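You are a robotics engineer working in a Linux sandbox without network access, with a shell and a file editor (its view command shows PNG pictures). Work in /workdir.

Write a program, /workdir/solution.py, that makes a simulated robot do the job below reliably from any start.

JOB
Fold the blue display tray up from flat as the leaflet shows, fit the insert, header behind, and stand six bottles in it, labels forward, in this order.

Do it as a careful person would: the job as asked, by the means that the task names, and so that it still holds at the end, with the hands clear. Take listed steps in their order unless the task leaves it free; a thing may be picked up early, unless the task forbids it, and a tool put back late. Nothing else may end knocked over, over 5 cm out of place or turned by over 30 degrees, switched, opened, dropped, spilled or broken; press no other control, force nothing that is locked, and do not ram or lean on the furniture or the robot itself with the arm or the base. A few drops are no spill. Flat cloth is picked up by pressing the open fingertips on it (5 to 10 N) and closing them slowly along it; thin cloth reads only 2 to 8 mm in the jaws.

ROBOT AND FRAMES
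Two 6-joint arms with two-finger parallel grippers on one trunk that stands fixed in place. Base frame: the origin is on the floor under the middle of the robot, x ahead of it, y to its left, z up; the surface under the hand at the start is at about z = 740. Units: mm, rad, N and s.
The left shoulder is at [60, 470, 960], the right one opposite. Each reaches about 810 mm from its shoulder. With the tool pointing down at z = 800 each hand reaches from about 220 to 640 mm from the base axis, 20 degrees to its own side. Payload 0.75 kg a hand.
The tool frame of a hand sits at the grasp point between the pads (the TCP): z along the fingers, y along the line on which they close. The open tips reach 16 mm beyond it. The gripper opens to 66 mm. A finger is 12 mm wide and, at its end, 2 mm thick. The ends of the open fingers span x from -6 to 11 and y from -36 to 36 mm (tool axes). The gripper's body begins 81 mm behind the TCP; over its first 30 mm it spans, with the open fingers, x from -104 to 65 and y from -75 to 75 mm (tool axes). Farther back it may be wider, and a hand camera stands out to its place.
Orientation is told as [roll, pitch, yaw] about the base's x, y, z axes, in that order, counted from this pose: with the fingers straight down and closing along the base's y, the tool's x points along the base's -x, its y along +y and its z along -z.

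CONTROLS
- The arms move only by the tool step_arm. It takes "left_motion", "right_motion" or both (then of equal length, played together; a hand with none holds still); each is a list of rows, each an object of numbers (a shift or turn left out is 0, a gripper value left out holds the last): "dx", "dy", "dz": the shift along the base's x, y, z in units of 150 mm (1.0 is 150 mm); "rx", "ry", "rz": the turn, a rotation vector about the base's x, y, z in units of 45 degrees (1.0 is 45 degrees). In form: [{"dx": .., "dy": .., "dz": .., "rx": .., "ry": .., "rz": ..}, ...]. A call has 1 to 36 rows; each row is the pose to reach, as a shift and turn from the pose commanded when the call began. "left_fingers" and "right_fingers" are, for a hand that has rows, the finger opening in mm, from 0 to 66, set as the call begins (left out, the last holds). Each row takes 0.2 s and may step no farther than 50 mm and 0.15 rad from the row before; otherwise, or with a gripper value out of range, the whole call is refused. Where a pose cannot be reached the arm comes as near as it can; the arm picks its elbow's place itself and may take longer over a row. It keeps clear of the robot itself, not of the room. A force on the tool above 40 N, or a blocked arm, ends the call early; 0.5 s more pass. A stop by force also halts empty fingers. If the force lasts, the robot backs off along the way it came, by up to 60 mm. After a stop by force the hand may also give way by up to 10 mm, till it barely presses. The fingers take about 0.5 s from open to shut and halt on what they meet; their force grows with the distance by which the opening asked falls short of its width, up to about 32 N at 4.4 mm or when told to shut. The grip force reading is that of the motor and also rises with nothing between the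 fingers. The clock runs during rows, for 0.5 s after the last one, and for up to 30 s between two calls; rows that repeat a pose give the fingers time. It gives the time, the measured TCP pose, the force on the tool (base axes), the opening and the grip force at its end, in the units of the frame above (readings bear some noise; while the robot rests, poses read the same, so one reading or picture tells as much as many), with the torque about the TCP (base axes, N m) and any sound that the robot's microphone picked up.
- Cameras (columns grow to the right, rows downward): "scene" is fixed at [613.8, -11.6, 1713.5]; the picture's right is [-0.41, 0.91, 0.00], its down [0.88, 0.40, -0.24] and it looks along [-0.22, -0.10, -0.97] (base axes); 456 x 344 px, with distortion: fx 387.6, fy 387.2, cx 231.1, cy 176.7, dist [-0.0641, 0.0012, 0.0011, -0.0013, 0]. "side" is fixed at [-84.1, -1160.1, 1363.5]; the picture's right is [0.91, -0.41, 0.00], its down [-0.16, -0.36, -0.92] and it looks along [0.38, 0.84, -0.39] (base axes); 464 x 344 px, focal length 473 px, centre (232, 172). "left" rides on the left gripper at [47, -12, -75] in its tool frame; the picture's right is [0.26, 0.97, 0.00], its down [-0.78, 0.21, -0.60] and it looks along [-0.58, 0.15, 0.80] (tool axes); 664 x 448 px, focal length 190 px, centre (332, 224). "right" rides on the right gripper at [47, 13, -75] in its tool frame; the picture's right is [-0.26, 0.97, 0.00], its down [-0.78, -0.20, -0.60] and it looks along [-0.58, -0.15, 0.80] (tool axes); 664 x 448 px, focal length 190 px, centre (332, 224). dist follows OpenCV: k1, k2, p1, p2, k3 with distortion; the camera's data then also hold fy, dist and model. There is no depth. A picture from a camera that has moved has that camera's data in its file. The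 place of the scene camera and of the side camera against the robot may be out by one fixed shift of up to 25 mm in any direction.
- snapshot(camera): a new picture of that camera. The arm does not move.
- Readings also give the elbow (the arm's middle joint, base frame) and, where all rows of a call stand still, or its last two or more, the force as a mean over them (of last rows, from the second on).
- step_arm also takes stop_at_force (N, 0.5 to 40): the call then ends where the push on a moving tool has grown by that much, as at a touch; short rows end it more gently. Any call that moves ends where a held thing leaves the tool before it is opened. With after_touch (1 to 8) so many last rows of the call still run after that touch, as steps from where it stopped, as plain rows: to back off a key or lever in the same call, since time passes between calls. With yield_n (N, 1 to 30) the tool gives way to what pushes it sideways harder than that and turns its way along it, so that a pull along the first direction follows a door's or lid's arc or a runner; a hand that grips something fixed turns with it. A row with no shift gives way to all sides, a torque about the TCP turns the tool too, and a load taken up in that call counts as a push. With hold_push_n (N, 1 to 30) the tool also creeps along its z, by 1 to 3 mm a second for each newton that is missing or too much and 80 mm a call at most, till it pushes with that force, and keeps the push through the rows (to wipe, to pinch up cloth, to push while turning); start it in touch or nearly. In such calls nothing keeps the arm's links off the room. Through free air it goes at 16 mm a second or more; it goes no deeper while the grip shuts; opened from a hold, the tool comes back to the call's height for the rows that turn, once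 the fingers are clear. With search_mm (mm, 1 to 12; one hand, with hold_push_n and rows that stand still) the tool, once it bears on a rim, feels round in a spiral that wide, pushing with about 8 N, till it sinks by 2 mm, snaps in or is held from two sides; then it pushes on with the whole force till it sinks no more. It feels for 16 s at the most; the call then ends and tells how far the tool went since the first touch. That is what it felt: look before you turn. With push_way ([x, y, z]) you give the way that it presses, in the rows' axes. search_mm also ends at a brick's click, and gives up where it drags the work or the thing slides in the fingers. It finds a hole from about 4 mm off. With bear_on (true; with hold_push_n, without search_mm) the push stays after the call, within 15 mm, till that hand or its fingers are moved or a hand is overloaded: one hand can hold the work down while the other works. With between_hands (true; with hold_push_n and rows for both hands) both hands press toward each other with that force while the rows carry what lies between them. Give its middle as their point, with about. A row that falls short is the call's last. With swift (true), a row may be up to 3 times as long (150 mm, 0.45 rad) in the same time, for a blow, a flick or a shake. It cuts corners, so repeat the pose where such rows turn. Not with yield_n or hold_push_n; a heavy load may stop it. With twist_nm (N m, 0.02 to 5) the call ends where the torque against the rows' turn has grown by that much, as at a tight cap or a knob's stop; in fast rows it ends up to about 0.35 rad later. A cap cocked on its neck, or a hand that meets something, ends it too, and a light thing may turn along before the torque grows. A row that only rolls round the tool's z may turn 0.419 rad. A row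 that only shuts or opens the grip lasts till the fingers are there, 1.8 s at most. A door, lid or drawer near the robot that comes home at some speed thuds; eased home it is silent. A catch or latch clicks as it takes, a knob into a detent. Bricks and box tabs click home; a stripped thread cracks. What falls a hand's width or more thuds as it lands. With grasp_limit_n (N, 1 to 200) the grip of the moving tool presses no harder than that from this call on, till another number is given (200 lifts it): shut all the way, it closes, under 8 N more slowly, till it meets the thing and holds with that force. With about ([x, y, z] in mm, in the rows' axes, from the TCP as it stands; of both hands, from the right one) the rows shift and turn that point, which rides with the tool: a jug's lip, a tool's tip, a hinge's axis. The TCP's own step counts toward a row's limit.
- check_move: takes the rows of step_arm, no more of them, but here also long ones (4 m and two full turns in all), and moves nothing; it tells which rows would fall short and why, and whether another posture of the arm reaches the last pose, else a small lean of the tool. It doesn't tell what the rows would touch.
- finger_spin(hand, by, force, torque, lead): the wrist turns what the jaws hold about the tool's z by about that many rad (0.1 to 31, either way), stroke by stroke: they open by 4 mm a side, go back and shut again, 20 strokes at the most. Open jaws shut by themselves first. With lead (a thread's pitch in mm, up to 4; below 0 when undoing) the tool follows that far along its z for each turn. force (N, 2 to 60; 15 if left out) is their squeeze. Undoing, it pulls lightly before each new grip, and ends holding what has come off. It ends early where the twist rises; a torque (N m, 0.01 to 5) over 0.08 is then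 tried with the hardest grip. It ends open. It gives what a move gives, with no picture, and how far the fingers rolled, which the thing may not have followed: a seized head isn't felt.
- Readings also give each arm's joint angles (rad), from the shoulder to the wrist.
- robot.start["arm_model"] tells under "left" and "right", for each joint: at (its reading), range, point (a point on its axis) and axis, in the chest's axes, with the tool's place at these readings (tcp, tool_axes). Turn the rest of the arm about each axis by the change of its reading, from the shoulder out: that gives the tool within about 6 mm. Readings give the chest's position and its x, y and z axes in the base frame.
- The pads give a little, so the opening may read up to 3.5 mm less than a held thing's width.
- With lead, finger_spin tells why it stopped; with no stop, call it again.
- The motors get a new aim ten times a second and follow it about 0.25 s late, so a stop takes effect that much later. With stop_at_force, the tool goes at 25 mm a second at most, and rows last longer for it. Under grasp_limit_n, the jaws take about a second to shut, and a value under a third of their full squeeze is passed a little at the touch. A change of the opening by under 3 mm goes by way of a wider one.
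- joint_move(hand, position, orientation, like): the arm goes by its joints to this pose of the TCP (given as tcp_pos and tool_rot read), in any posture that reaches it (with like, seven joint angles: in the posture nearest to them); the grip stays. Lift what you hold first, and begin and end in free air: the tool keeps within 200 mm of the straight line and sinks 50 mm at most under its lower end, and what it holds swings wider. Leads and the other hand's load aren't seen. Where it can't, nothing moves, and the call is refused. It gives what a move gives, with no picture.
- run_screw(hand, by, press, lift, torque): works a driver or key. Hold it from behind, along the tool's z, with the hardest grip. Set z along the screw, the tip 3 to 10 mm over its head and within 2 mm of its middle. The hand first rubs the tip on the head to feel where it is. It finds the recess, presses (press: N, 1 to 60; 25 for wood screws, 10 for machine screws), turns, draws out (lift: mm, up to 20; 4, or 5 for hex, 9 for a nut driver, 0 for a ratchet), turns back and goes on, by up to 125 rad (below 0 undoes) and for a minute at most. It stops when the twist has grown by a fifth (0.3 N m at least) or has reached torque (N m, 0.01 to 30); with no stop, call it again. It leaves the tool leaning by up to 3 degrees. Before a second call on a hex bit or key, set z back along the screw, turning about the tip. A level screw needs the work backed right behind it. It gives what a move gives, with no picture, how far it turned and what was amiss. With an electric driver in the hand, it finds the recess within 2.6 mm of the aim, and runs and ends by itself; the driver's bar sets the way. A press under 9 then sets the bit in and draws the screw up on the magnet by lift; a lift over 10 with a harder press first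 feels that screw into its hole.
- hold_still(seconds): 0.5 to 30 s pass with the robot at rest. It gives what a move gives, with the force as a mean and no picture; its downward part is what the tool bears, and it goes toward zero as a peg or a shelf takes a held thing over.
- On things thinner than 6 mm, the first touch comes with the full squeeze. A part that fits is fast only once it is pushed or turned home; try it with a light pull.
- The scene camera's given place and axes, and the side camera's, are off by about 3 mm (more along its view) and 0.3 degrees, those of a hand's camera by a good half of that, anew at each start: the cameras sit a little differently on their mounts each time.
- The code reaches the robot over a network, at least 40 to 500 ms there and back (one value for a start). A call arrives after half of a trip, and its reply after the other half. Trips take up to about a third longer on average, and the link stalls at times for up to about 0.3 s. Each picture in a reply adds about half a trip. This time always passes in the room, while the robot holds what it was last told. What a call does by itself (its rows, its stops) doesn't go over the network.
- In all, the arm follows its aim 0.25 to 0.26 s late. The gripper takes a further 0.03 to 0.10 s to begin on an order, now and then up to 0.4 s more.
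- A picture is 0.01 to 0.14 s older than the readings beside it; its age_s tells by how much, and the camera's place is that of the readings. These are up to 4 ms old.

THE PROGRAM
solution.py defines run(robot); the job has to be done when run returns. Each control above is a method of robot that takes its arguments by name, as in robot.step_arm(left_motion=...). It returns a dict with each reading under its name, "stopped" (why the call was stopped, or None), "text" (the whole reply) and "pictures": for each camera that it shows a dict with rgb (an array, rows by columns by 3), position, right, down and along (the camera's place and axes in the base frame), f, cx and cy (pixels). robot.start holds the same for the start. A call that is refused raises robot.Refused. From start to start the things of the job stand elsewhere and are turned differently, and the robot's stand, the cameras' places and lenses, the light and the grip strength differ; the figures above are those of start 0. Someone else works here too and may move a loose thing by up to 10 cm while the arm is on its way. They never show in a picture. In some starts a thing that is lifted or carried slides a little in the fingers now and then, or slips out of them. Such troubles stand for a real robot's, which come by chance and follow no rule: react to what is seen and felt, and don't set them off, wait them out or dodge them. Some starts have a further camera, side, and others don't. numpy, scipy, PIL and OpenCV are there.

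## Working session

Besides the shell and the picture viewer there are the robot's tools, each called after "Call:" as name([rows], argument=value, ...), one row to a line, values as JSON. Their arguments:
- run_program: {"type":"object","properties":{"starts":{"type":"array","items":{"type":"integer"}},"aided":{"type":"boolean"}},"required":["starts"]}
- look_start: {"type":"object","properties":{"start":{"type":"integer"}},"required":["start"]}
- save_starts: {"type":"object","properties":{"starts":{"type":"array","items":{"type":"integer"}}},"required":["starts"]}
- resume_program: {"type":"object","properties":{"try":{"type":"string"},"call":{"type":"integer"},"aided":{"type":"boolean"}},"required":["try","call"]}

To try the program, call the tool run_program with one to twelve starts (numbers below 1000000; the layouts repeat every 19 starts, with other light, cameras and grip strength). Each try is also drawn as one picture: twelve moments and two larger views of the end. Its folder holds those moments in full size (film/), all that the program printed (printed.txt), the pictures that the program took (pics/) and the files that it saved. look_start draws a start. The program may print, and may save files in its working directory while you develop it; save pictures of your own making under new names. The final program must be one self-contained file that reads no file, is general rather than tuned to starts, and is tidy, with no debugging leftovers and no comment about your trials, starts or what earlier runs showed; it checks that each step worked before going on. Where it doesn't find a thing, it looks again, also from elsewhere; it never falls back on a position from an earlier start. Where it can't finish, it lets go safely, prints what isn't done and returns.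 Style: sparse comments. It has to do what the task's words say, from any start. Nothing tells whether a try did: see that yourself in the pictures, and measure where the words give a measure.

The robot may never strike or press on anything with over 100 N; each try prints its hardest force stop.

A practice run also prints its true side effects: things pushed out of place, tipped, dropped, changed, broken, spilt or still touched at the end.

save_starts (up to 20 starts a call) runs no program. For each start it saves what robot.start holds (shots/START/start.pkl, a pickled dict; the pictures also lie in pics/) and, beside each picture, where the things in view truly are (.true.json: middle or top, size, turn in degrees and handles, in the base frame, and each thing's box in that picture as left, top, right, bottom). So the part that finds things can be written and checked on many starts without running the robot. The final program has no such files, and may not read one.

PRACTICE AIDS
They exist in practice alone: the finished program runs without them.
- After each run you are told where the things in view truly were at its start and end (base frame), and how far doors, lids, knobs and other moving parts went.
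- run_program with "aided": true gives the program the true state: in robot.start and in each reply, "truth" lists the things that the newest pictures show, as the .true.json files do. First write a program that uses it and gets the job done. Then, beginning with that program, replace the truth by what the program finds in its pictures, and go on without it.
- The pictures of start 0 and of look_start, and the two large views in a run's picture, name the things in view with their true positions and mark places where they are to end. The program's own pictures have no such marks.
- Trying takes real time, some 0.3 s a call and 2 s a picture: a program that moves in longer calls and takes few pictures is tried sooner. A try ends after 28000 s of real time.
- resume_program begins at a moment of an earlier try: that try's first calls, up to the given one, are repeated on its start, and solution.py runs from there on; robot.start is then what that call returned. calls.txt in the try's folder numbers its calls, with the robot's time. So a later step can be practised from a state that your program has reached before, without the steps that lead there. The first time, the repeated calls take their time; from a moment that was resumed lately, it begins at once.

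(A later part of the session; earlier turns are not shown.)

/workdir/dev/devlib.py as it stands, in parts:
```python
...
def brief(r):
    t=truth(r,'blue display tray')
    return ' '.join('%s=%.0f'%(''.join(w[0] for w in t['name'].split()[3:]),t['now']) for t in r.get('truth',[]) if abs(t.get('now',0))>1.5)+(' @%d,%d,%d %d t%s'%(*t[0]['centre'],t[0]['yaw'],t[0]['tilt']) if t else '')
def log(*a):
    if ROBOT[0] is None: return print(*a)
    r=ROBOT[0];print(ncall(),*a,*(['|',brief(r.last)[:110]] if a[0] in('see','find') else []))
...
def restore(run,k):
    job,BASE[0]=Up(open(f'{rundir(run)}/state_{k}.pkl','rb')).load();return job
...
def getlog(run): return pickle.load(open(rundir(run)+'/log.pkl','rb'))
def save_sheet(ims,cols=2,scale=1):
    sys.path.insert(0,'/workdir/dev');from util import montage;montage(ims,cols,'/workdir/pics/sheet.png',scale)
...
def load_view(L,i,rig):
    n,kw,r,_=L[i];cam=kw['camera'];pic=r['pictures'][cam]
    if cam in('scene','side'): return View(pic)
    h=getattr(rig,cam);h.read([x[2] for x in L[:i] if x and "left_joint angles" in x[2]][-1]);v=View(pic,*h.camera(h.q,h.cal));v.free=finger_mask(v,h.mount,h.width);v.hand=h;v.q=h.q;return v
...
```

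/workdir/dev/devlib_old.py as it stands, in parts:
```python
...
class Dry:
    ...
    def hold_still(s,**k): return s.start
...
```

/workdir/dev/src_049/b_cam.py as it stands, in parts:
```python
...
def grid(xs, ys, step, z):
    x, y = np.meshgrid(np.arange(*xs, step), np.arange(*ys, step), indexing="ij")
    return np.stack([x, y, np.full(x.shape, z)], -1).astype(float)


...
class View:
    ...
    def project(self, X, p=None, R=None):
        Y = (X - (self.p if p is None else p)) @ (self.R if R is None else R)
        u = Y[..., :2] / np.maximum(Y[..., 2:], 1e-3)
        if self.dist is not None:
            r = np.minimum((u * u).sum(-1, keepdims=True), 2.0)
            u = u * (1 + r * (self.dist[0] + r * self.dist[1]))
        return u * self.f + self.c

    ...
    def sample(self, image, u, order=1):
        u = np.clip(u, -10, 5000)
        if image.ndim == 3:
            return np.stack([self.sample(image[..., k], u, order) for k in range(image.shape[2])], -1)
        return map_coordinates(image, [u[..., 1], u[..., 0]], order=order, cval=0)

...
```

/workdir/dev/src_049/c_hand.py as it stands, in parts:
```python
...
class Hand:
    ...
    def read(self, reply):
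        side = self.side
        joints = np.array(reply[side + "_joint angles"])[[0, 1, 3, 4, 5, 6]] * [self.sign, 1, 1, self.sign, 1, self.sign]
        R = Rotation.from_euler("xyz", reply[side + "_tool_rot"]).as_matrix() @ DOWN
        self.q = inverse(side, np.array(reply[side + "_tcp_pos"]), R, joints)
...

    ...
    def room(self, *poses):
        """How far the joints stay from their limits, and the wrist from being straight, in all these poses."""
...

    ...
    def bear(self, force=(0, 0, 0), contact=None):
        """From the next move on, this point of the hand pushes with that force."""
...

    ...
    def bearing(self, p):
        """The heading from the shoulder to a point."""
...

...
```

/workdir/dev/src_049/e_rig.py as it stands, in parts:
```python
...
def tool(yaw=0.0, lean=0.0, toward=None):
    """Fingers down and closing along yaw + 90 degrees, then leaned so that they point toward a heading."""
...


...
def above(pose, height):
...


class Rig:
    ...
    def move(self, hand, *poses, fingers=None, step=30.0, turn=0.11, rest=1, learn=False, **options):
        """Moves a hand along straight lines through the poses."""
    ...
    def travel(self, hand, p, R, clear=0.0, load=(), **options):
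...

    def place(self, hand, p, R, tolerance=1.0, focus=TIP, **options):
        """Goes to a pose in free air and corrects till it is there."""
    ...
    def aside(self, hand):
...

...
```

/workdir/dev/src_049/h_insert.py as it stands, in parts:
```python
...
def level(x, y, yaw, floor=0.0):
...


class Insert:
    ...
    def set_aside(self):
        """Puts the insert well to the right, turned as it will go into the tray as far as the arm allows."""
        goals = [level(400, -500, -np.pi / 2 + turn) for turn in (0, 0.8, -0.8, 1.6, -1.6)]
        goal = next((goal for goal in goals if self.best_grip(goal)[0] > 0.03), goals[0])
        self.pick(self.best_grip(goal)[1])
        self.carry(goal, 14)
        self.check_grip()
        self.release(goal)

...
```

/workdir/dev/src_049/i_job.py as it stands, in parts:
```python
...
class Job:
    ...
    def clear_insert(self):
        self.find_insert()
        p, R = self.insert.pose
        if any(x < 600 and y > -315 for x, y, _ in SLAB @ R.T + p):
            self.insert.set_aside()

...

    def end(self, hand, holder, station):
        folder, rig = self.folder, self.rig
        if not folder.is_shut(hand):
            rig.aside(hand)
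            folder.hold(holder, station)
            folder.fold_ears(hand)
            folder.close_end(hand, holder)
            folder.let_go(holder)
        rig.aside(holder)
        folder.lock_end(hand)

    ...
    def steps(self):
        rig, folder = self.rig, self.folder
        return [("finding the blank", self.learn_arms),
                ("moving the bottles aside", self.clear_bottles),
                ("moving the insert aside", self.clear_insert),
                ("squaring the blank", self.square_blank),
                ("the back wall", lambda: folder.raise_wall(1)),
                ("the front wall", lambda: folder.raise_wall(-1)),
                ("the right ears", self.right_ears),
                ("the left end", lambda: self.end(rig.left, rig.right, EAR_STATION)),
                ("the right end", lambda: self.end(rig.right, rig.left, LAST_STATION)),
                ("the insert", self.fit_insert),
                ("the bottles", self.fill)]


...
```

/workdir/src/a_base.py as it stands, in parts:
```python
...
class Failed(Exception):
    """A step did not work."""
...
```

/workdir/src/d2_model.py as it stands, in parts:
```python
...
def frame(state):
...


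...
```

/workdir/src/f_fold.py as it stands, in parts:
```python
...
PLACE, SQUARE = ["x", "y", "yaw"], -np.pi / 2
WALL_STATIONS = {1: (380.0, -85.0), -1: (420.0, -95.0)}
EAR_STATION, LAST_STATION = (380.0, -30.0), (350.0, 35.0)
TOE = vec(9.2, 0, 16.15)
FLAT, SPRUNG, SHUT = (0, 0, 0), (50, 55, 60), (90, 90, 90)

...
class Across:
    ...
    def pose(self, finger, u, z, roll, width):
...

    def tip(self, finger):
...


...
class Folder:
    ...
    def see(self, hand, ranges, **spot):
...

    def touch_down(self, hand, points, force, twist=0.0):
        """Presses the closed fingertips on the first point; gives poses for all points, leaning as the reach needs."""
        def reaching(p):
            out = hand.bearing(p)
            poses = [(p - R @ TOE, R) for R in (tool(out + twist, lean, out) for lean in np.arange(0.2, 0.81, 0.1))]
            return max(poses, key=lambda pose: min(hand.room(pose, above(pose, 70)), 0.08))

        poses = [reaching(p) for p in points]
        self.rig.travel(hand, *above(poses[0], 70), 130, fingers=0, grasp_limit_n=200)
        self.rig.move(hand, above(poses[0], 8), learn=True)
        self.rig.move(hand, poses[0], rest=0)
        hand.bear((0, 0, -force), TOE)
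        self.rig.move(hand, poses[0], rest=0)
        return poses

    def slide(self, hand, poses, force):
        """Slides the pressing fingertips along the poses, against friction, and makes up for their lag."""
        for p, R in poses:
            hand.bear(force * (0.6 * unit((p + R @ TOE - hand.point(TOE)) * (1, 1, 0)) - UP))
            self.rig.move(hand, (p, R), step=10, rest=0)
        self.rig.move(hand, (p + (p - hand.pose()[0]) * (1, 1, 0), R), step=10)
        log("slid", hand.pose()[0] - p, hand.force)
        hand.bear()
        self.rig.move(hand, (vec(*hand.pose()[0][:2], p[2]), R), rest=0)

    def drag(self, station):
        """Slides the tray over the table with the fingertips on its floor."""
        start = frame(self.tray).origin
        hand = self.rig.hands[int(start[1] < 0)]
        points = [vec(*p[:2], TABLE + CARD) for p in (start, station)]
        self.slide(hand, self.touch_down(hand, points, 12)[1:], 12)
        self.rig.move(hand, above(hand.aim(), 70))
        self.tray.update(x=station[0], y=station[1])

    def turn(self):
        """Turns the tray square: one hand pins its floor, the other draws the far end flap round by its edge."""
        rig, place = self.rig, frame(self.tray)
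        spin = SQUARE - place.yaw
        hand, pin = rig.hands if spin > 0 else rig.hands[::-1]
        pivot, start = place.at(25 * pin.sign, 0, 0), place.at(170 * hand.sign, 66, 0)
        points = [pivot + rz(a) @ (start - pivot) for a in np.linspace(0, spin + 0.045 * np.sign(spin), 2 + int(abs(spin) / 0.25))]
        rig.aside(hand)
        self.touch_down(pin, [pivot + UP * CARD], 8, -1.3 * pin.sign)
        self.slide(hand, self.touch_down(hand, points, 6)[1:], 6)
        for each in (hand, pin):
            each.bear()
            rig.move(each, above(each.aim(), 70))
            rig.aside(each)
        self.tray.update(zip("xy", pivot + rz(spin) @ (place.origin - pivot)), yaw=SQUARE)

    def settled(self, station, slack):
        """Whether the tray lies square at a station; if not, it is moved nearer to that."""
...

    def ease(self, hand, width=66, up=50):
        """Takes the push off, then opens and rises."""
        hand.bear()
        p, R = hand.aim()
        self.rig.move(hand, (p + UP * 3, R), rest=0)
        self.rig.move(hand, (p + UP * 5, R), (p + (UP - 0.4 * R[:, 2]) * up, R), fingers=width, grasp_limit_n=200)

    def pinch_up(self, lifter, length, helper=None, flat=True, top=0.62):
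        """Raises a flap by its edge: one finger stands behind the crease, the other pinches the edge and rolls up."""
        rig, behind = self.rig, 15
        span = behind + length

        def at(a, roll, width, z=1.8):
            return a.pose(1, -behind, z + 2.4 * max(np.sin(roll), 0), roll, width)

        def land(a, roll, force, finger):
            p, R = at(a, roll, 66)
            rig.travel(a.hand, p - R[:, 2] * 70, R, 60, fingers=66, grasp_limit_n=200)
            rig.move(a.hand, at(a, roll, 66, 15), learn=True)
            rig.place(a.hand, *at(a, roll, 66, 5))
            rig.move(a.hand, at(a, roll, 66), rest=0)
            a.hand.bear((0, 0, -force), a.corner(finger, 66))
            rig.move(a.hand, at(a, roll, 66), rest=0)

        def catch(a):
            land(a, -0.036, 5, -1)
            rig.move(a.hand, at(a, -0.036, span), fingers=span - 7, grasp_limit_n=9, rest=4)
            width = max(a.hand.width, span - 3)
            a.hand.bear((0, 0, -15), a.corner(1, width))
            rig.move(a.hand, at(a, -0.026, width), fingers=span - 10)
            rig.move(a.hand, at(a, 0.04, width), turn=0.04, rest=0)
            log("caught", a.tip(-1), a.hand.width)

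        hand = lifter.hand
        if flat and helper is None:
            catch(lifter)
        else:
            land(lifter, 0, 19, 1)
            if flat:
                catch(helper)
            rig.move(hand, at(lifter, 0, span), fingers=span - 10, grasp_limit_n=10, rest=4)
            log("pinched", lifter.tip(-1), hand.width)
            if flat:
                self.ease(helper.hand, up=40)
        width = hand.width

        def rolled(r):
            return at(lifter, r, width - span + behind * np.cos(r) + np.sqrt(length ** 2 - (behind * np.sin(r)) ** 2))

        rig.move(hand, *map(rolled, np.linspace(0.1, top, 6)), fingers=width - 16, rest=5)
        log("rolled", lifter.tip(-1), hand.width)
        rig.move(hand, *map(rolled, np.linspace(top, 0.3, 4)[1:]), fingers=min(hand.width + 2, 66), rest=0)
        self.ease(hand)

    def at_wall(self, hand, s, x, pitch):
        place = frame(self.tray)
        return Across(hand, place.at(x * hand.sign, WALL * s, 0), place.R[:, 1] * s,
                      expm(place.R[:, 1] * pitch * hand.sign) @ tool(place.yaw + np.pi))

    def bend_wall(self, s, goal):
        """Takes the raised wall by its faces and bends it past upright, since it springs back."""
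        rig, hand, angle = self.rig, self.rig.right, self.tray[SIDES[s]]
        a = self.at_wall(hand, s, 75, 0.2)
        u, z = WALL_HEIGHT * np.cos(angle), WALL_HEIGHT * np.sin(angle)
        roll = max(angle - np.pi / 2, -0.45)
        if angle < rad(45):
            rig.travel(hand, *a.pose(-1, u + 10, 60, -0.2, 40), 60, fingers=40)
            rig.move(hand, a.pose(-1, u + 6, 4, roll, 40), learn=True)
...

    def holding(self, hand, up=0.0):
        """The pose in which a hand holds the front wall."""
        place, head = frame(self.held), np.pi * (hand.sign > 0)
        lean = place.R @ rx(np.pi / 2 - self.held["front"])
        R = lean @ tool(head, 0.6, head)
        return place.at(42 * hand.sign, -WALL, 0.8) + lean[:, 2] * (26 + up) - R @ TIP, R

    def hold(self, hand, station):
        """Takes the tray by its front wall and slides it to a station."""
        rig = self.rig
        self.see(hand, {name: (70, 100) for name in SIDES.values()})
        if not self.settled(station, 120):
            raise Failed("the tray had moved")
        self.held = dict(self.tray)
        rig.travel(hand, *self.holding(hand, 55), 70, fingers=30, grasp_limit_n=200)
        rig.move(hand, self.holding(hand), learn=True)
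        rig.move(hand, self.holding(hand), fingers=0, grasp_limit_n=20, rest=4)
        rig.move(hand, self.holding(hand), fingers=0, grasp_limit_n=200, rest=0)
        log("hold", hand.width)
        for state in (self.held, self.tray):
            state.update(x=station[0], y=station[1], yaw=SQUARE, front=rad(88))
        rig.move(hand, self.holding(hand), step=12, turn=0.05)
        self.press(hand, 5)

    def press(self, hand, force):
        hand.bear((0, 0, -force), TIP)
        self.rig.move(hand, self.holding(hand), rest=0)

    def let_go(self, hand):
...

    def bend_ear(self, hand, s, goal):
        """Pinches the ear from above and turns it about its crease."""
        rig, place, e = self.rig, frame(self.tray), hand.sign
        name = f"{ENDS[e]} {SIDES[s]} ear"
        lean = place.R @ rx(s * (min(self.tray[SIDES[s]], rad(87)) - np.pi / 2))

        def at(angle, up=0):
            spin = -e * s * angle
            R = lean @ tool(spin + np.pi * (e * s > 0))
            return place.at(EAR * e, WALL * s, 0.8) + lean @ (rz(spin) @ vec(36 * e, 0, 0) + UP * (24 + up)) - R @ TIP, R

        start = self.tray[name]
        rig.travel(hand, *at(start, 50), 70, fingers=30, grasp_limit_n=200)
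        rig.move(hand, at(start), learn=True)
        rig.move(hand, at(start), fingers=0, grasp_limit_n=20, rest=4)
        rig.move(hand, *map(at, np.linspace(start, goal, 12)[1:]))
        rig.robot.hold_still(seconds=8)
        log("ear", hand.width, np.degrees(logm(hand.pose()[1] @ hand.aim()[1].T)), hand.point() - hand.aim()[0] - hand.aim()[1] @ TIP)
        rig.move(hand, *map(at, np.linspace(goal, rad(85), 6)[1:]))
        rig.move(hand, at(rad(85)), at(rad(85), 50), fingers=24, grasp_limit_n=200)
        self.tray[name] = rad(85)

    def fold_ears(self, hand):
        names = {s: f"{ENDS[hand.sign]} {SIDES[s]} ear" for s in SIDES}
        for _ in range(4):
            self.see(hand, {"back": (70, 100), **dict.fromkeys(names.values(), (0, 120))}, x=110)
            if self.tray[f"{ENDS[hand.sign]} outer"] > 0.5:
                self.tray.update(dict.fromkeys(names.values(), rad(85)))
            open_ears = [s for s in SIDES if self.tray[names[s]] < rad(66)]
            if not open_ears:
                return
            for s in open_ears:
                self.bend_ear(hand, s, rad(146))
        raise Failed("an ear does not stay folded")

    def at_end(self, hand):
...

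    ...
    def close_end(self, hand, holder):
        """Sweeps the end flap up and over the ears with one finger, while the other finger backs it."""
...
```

View /workdir/pics/sheet.png

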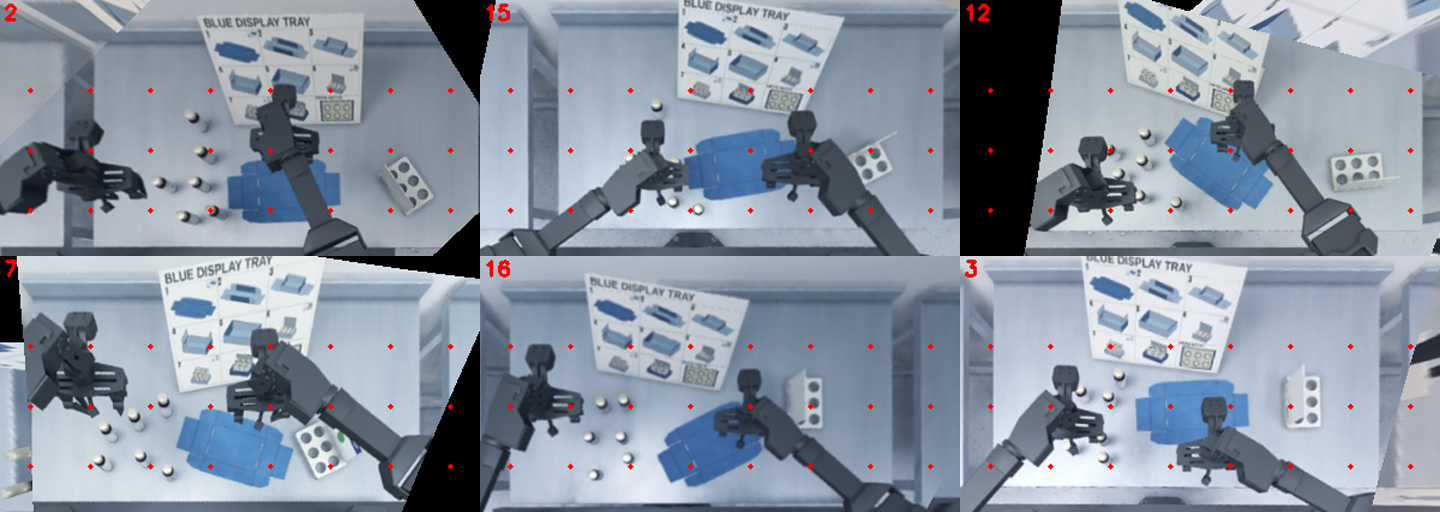

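```bash
cd /workdir && cat > /tmp/ed.py <<'E'
def between(s,a,b,new):
    i=s.index(a);j=s.index(b,i);return s[:i]+new+s[j:]
def rep(s,a,b):
    assert s.count(a)==1,(s.count(a),a);return s.replace(a,b)
p='/workdir/src/f_fold.py';s=open(p).read()
s=rep(s,'''EAR_STATION, LAST_STATION = (380.0, -30.0), (350.0, 35.0)''','''BEND_STATION, EAR_STATION, LAST_STATION = (380.0, -80.0), (380.0, -30.0), (350.0, 35.0)''')
s=between(s,'    def touch_down(','        poses = [reaching','''    def touch_down(self, hand, points, force, twist=0.0, lean=0.2):
        """Presses the closed fingertips on the first point; gives poses for all points, leaning as the reach needs."""
        def reaching(p):
            out, leans = hand.bearing(p), sorted(np.arange(0.2, 0.81, 0.1), key=lambda other: abs(other - lean))
            poses = [(p - R @ TOE, R) for R in (tool(out + twist, other, out) for other in leans)]
            return max(poses, key=lambda pose: min(hand.room(pose, above(pose, 70)), 0.08))

''')
s=rep(s,'''    def slide(self, hand, poses, force):''','''    def pin(self, hand, x, force):
        """Holds the tray's floor down, with the hand's bulk turned away from the other hand."""
        self.rig.aside(self.rig.hands[hand.sign < 0])
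        self.touch_down(hand, [frame(self.tray).at(x * hand.sign, 0, CARD)], force, -1.5 * hand.sign, 0.49)

    def lift_off(self, hand):
        hand.bear()
        self.rig.move(hand, above(hand.aim(), 70), above(hand.aim(), 125))
        self.rig.aside(hand)

    def slide(self, hand, poses, force):''')
s=rep(s,'''        rig.aside(hand)
        self.touch_down(pin, [pivot + UP * CARD], 8, -1.3 * pin.sign)
''','''        self.pin(pin, 25, 8)
''')
s=rep(s,'''        for each in (hand, pin):
            each.bear()
            rig.move(each, above(each.aim(), 70))
            rig.aside(each)
''','''        self.lift_off(hand)
        self.lift_off(pin)
''')
s=rep(s,'''def pinch_up(self, lifter, length, helper=None, flat=True, top=0.62):
        """Raises a flap by its edge: one finger stands behind the crease, the other pinches the edge and rolls up."""
        rig, behind = self.rig, 15
        span = behind + length
''','''def pinch_up(self, s, flat):
        """Starts a wall's fold: one finger stands behind the crease, the other pinches the edge and rolls up.

        A quite flat wall is first raised a little by the other hand, so that its edge meets the pad."""
        rig, behind = self.rig, 15
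        span = behind + WALL_HEIGHT
        lifter, helper = self.at_wall(rig.right, s, 72, 0.25), self.at_wall(rig.left, s, 76, 0.35)
''')
s=between(s,'''        hand = lifter.hand
        if flat and helper''','    def at_wall(','''        hand = lifter.hand
        land(lifter, 0, 19, 1)
        if flat:
            catch(helper)
        rig.move(hand, at(lifter, 0, span), fingers=span - 10, grasp_limit_n=10, rest=4)
        log("pinched", lifter.tip(-1), hand.width)
        if flat:
            self.ease(helper.hand, 40)
        width = hand.width

        def rolled(r):
            return at(lifter, r, width - span + behind * np.cos(r) + np.sqrt(WALL_HEIGHT ** 2 - (behind * np.sin(r)) ** 2))

        top = max((0.62, 0.55, 0.48, 0.41), key=lambda r: min(hand.room(rolled(r)), 0))
        rig.move(hand, *map(rolled, np.linspace(0.1, top, 6)), fingers=width - 16, rest=5)
        log("rolled", top, lifter.tip(-1), hand.width)
        rig.move(hand, *map(rolled, np.linspace(top, 0.3, 4)[1:]), fingers=min(hand.width + 2, 66), rest=0)
        self.ease(hand, 50)
        if flat:
            rig.move(rig.left, (frame(self.tray).at(-210, 0, 140), rig.left.aim()[1]))

''')
s=rep(s,"def ease(self, hand, width=66, up=50):","def ease(self, hand, up):")
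s=rep(s,"fingers=width, grasp_limit_n=200)\n\n    def pinch_up","fingers=66, grasp_limit_n=200)\n\n    def pinch_up")
s=between(s,'    def bend_wall(','    def holding(','''    def wall_grip(self, s, roll):
        """The pose in which the right hand holds a wall that leans inward by roll."""
        return self.at_wall(self.rig.right, s, 75, 0.2).pose(0, -34 * np.sin(roll), 0.8 + 34 * np.cos(roll), roll, 0)

    def push_wall(self, s):
        """Pins the floor, pushes the wall up with one finger under its edge, and grips it."""
        rig, hand, angle = self.rig, self.rig.right, self.tray[SIDES[s]]
        a = self.at_wall(hand, s, 75, 0.2)

        def under(angle, roll, out=0):
            u, z = WALL_HEIGHT * np.cos(angle), 0.8 + WALL_HEIGHT * np.sin(angle)
            below = min(13, z - 2)
            return a.pose(-1, u + below * np.tan(roll) + out, z - below, roll, 26)

        roll = max((-0.45, -0.35, -0.25), key=lambda r: min(hand.room(above(under(angle, r, 11), 45)), 0.03))
        self.pin(rig.left, 35, 12)
        rig.travel(hand, *above(under(angle, roll, 11), 45), 45, fingers=26, grasp_limit_n=200)
        rig.move(hand, above(under(angle, roll, 11), 6), learn=True)
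        rig.place(hand, *under(angle, roll, 11))
        rig.move(hand, *[under(t, roll, -2) for t in np.linspace(angle, np.pi / 2 + roll, 7)], step=6)
        log("pushed", roll, a.tip(-1), brief(rig.robot.last)[-50:])
        rig.move(hand, self.wall_grip(s, roll), fingers=0, grasp_limit_n=20, rest=5)
        self.lift_off(rig.left)

    def take_wall(self, s):
        rig, hand = self.rig, self.rig.right
        p, R = self.wall_grip(s, max(self.tray[SIDES[s]] - np.pi / 2, -0.45))
        rig.travel(hand, p - R[:, 2] * 45, R, 60, fingers=40, grasp_limit_n=200)
        rig.move(hand, (p, R))
        rig.move(hand, (p, R), fingers=0, grasp_limit_n=25, rest=4)

    def bend_wall(self, s):
        """Bends the gripped wall well past upright, since it springs back, and slides the tray on."""
        rig, hand = self.rig, self.rig.right
        rig.move(hand, self.wall_grip(s, 0), turn=0.09, grasp_limit_n=200, fingers=0, rest=0)
        self.move_to(BEND_STATION)
        rig.move(hand, self.wall_grip(s, 0), step=12, turn=0.05, rest=0)
        rig.move(hand, *[self.wall_grip(s, r) for r in np.linspace(0, OVERBEND, 6)[1:]], turn=0.09)
        rig.robot.hold_still(seconds=10)
        log("bent", hand.width, brief(rig.robot.last)[-50:])
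        rig.move(hand, *[self.wall_grip(s, r) for r in np.linspace(OVERBEND, 0, 4)[1:]])
        self.tray[SIDES[s]] = rad(85)
        self.move_to(WALL_STATIONS[-1])
        rig.move(hand, self.wall_grip(s, 0), step=12, turn=0.05)
        rig.move(hand, self.wall_grip(s, 0), fingers=40, rest=0)
        rig.move(hand, above(self.wall_grip(s, 0), 50))

    def move_to(self, station):
        self.tray.update(x=station[0], y=station[1], yaw=SQUARE)

    def raise_wall(self, s):
        name = SIDES[s]
        for _ in range(14):
            self.see(self.rig.right, {name: (0, 110)}, y=-30 * s)
            angle = np.degrees(self.tray[name])
            if 78 < angle < 94:
                return
            if not self.settled(WALL_STATIONS[s], 30):
                continue
            if angle < 8:
                self.pinch_up(s, angle < 5)
            else:
                (self.push_wall if angle < 50 else self.take_wall)(s)
                self.bend_wall(s)
        raise Failed(f"the {name} wall does not stand")

''')
s=rep(s,"TOE = vec(9.2, 0, 16.15)\n","TOE, OVERBEND = vec(9.2, 0, 16.15), rad(56)\n")
s=rep(s,'''        log("hold", hand.width)
        for state in (self.held, self.tray):
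            state.update(x=station[0], y=station[1], yaw=SQUARE, front=rad(88))
        rig.move(hand, self.holding(hand), step=12, turn=0.05)
        self.press(hand, 5)
''','''        log("hold", hand.width)
        self.draw_to(hand, station)

    def draw_to(self, hand, station):
        for state in (self.held, self.tray):
            state.update(x=station[0], y=station[1], yaw=SQUARE, front=rad(88))
        hand.bear()
        self.rig.move(hand, self.holding(hand), step=12, turn=0.05)
        self.press(hand, 5)
''')
s=rep(s,"self.bend_ear(hand, s, rad(146))","self.bend_ear(hand, s)")
s=rep(s,"def bend_ear(self, hand, s, goal):","def bend_ear(self, hand, s):")
s=rep(s,"        start = self.tray[name]\n","        start, goal = self.tray[name], np.pi / 2 + OVERBEND\n")
s=rep(s,'''        self.tray.update(x=station[0], y=station[1])
''','''        self.tray.update(zip("xy", station))
''')
open(p,'w').write(s)

p='/workdir/src/i_job.py';s=open(p).read()
s=rep(s,'''    def end(self, hand, holder, station):''','''    def end(self, hand, holder, station, sweep_station=None):''')
s=rep(s,'''            folder.close_end(hand, holder)''','''            if sweep_station:
                folder.draw_to(holder, sweep_station)
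                folder.see(hand, {})
            folder.close_end(hand, holder)''')
s=rep(s,"self.end(rig.left, rig.right, EAR_STATION)","self.end(rig.left, rig.right, EAR_STATION, BEND_STATION)")
s=rep(s,"any(x < 600 and y > -315","any(x < 600 and y > -400")
open(p,'w').write(s)
p='/workdir/src/h_insert.py';s=open(p).read()
s=rep(s,"level(400, -500,","level(400, -510,")
open(p,'w').write(s)
E
python3 /tmp/ed.py; cat > /tmp/t.py <<'E'
exec(open('/workdir/dev/devlib.py').read())
job=restore('050_start17',4);f=job.folder;rig=job.rig
for st in ((380,-30),(380,-80),(370,-80)):
    f.move_to(st);a=f.at_end(rig.left);h=rig.left
    print(st,['%.2f'%h.room(x) for x in (a.pose(1,205,60,-.75,0),a.pose(1,70,72,-.75,50),a.pose(-1,92.5,24,-.2,36),a.pose(-1,92,7,0,7),a.pose(-1,92,62,0,7))])
# edge views: survey pictures
import re
ims=[]
for run,ids in (('050_start2',(42,44,21)),('050_start12',(21,485,487)),('050_start18',(21,511,513))):
    L=getlog(run);rig=restore(run,1).rig
    for n in ids:
        v=load_view(L,n,rig);X=grid((200,660),(200,760),2,TABLE)[::-1,::-1]
        ims.append((v.sample(v.soft,v.project(X))*v.sample(v.free,v.project(X))[...,None]).astype(np.uint8))
save_sheet(ims,5,1)
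E
python3 /tmp/t.py
```

```text
(380, -30) ['0.39', '0.25', '0.48', '0.38', '0.48']
(380, -80) ['0.33', '0.21', '0.36', '0.24', '0.33']
(370, -80) ['0.32', '0.20', '0.38', '0.26', '0.35']
```

View /workdir/pics/sheet.png

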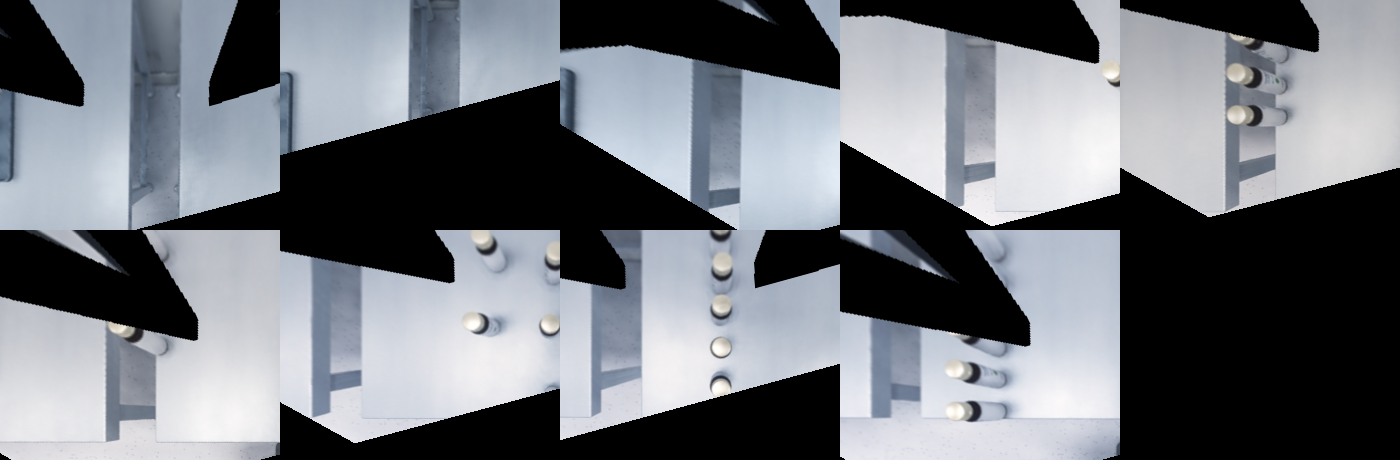

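```bash
cd /workdir; ls; wc -l src/*.py; cat build; cat sol
```

```text
brief
build
dev
dry
geo.py
o
pics
runs
sheet
shots
sol
solution.py
src
start0
summ.py
  134 src/a_base.py
  160 src/b_cam.py
  169 src/c_hand.py
  171 src/d2_model.py
  169 src/d3_things.py
   75 src/d_tray.py
   86 src/e_rig.py
  470 src/f_fold.py
  233 src/g_bottles.py
  124 src/h_insert.py
  166 src/i_job.py
 1957 total
#!/usr/bin/env python3
import glob,re,subprocess
s=''.join(open(f).read() for f in sorted(glob.glob('/workdir/src/*.py')))
s=''.join(l for l in s.splitlines(True) if not re.match(r'\s*log\(',l))
assert not re.search(r'\b(tell|brief|log)\(',s)
compile(s,'solution.py','exec')
open('/workdir/solution.py','w').write(s)
print(len(s.splitlines()),'lines')
#!/bin/bash
printf "exec(open('/workdir/dev/devlib.py').read())\ndef run(robot): dev_run(robot,lambda r:play(r,$1))\n" > /workdir/solution.py
```

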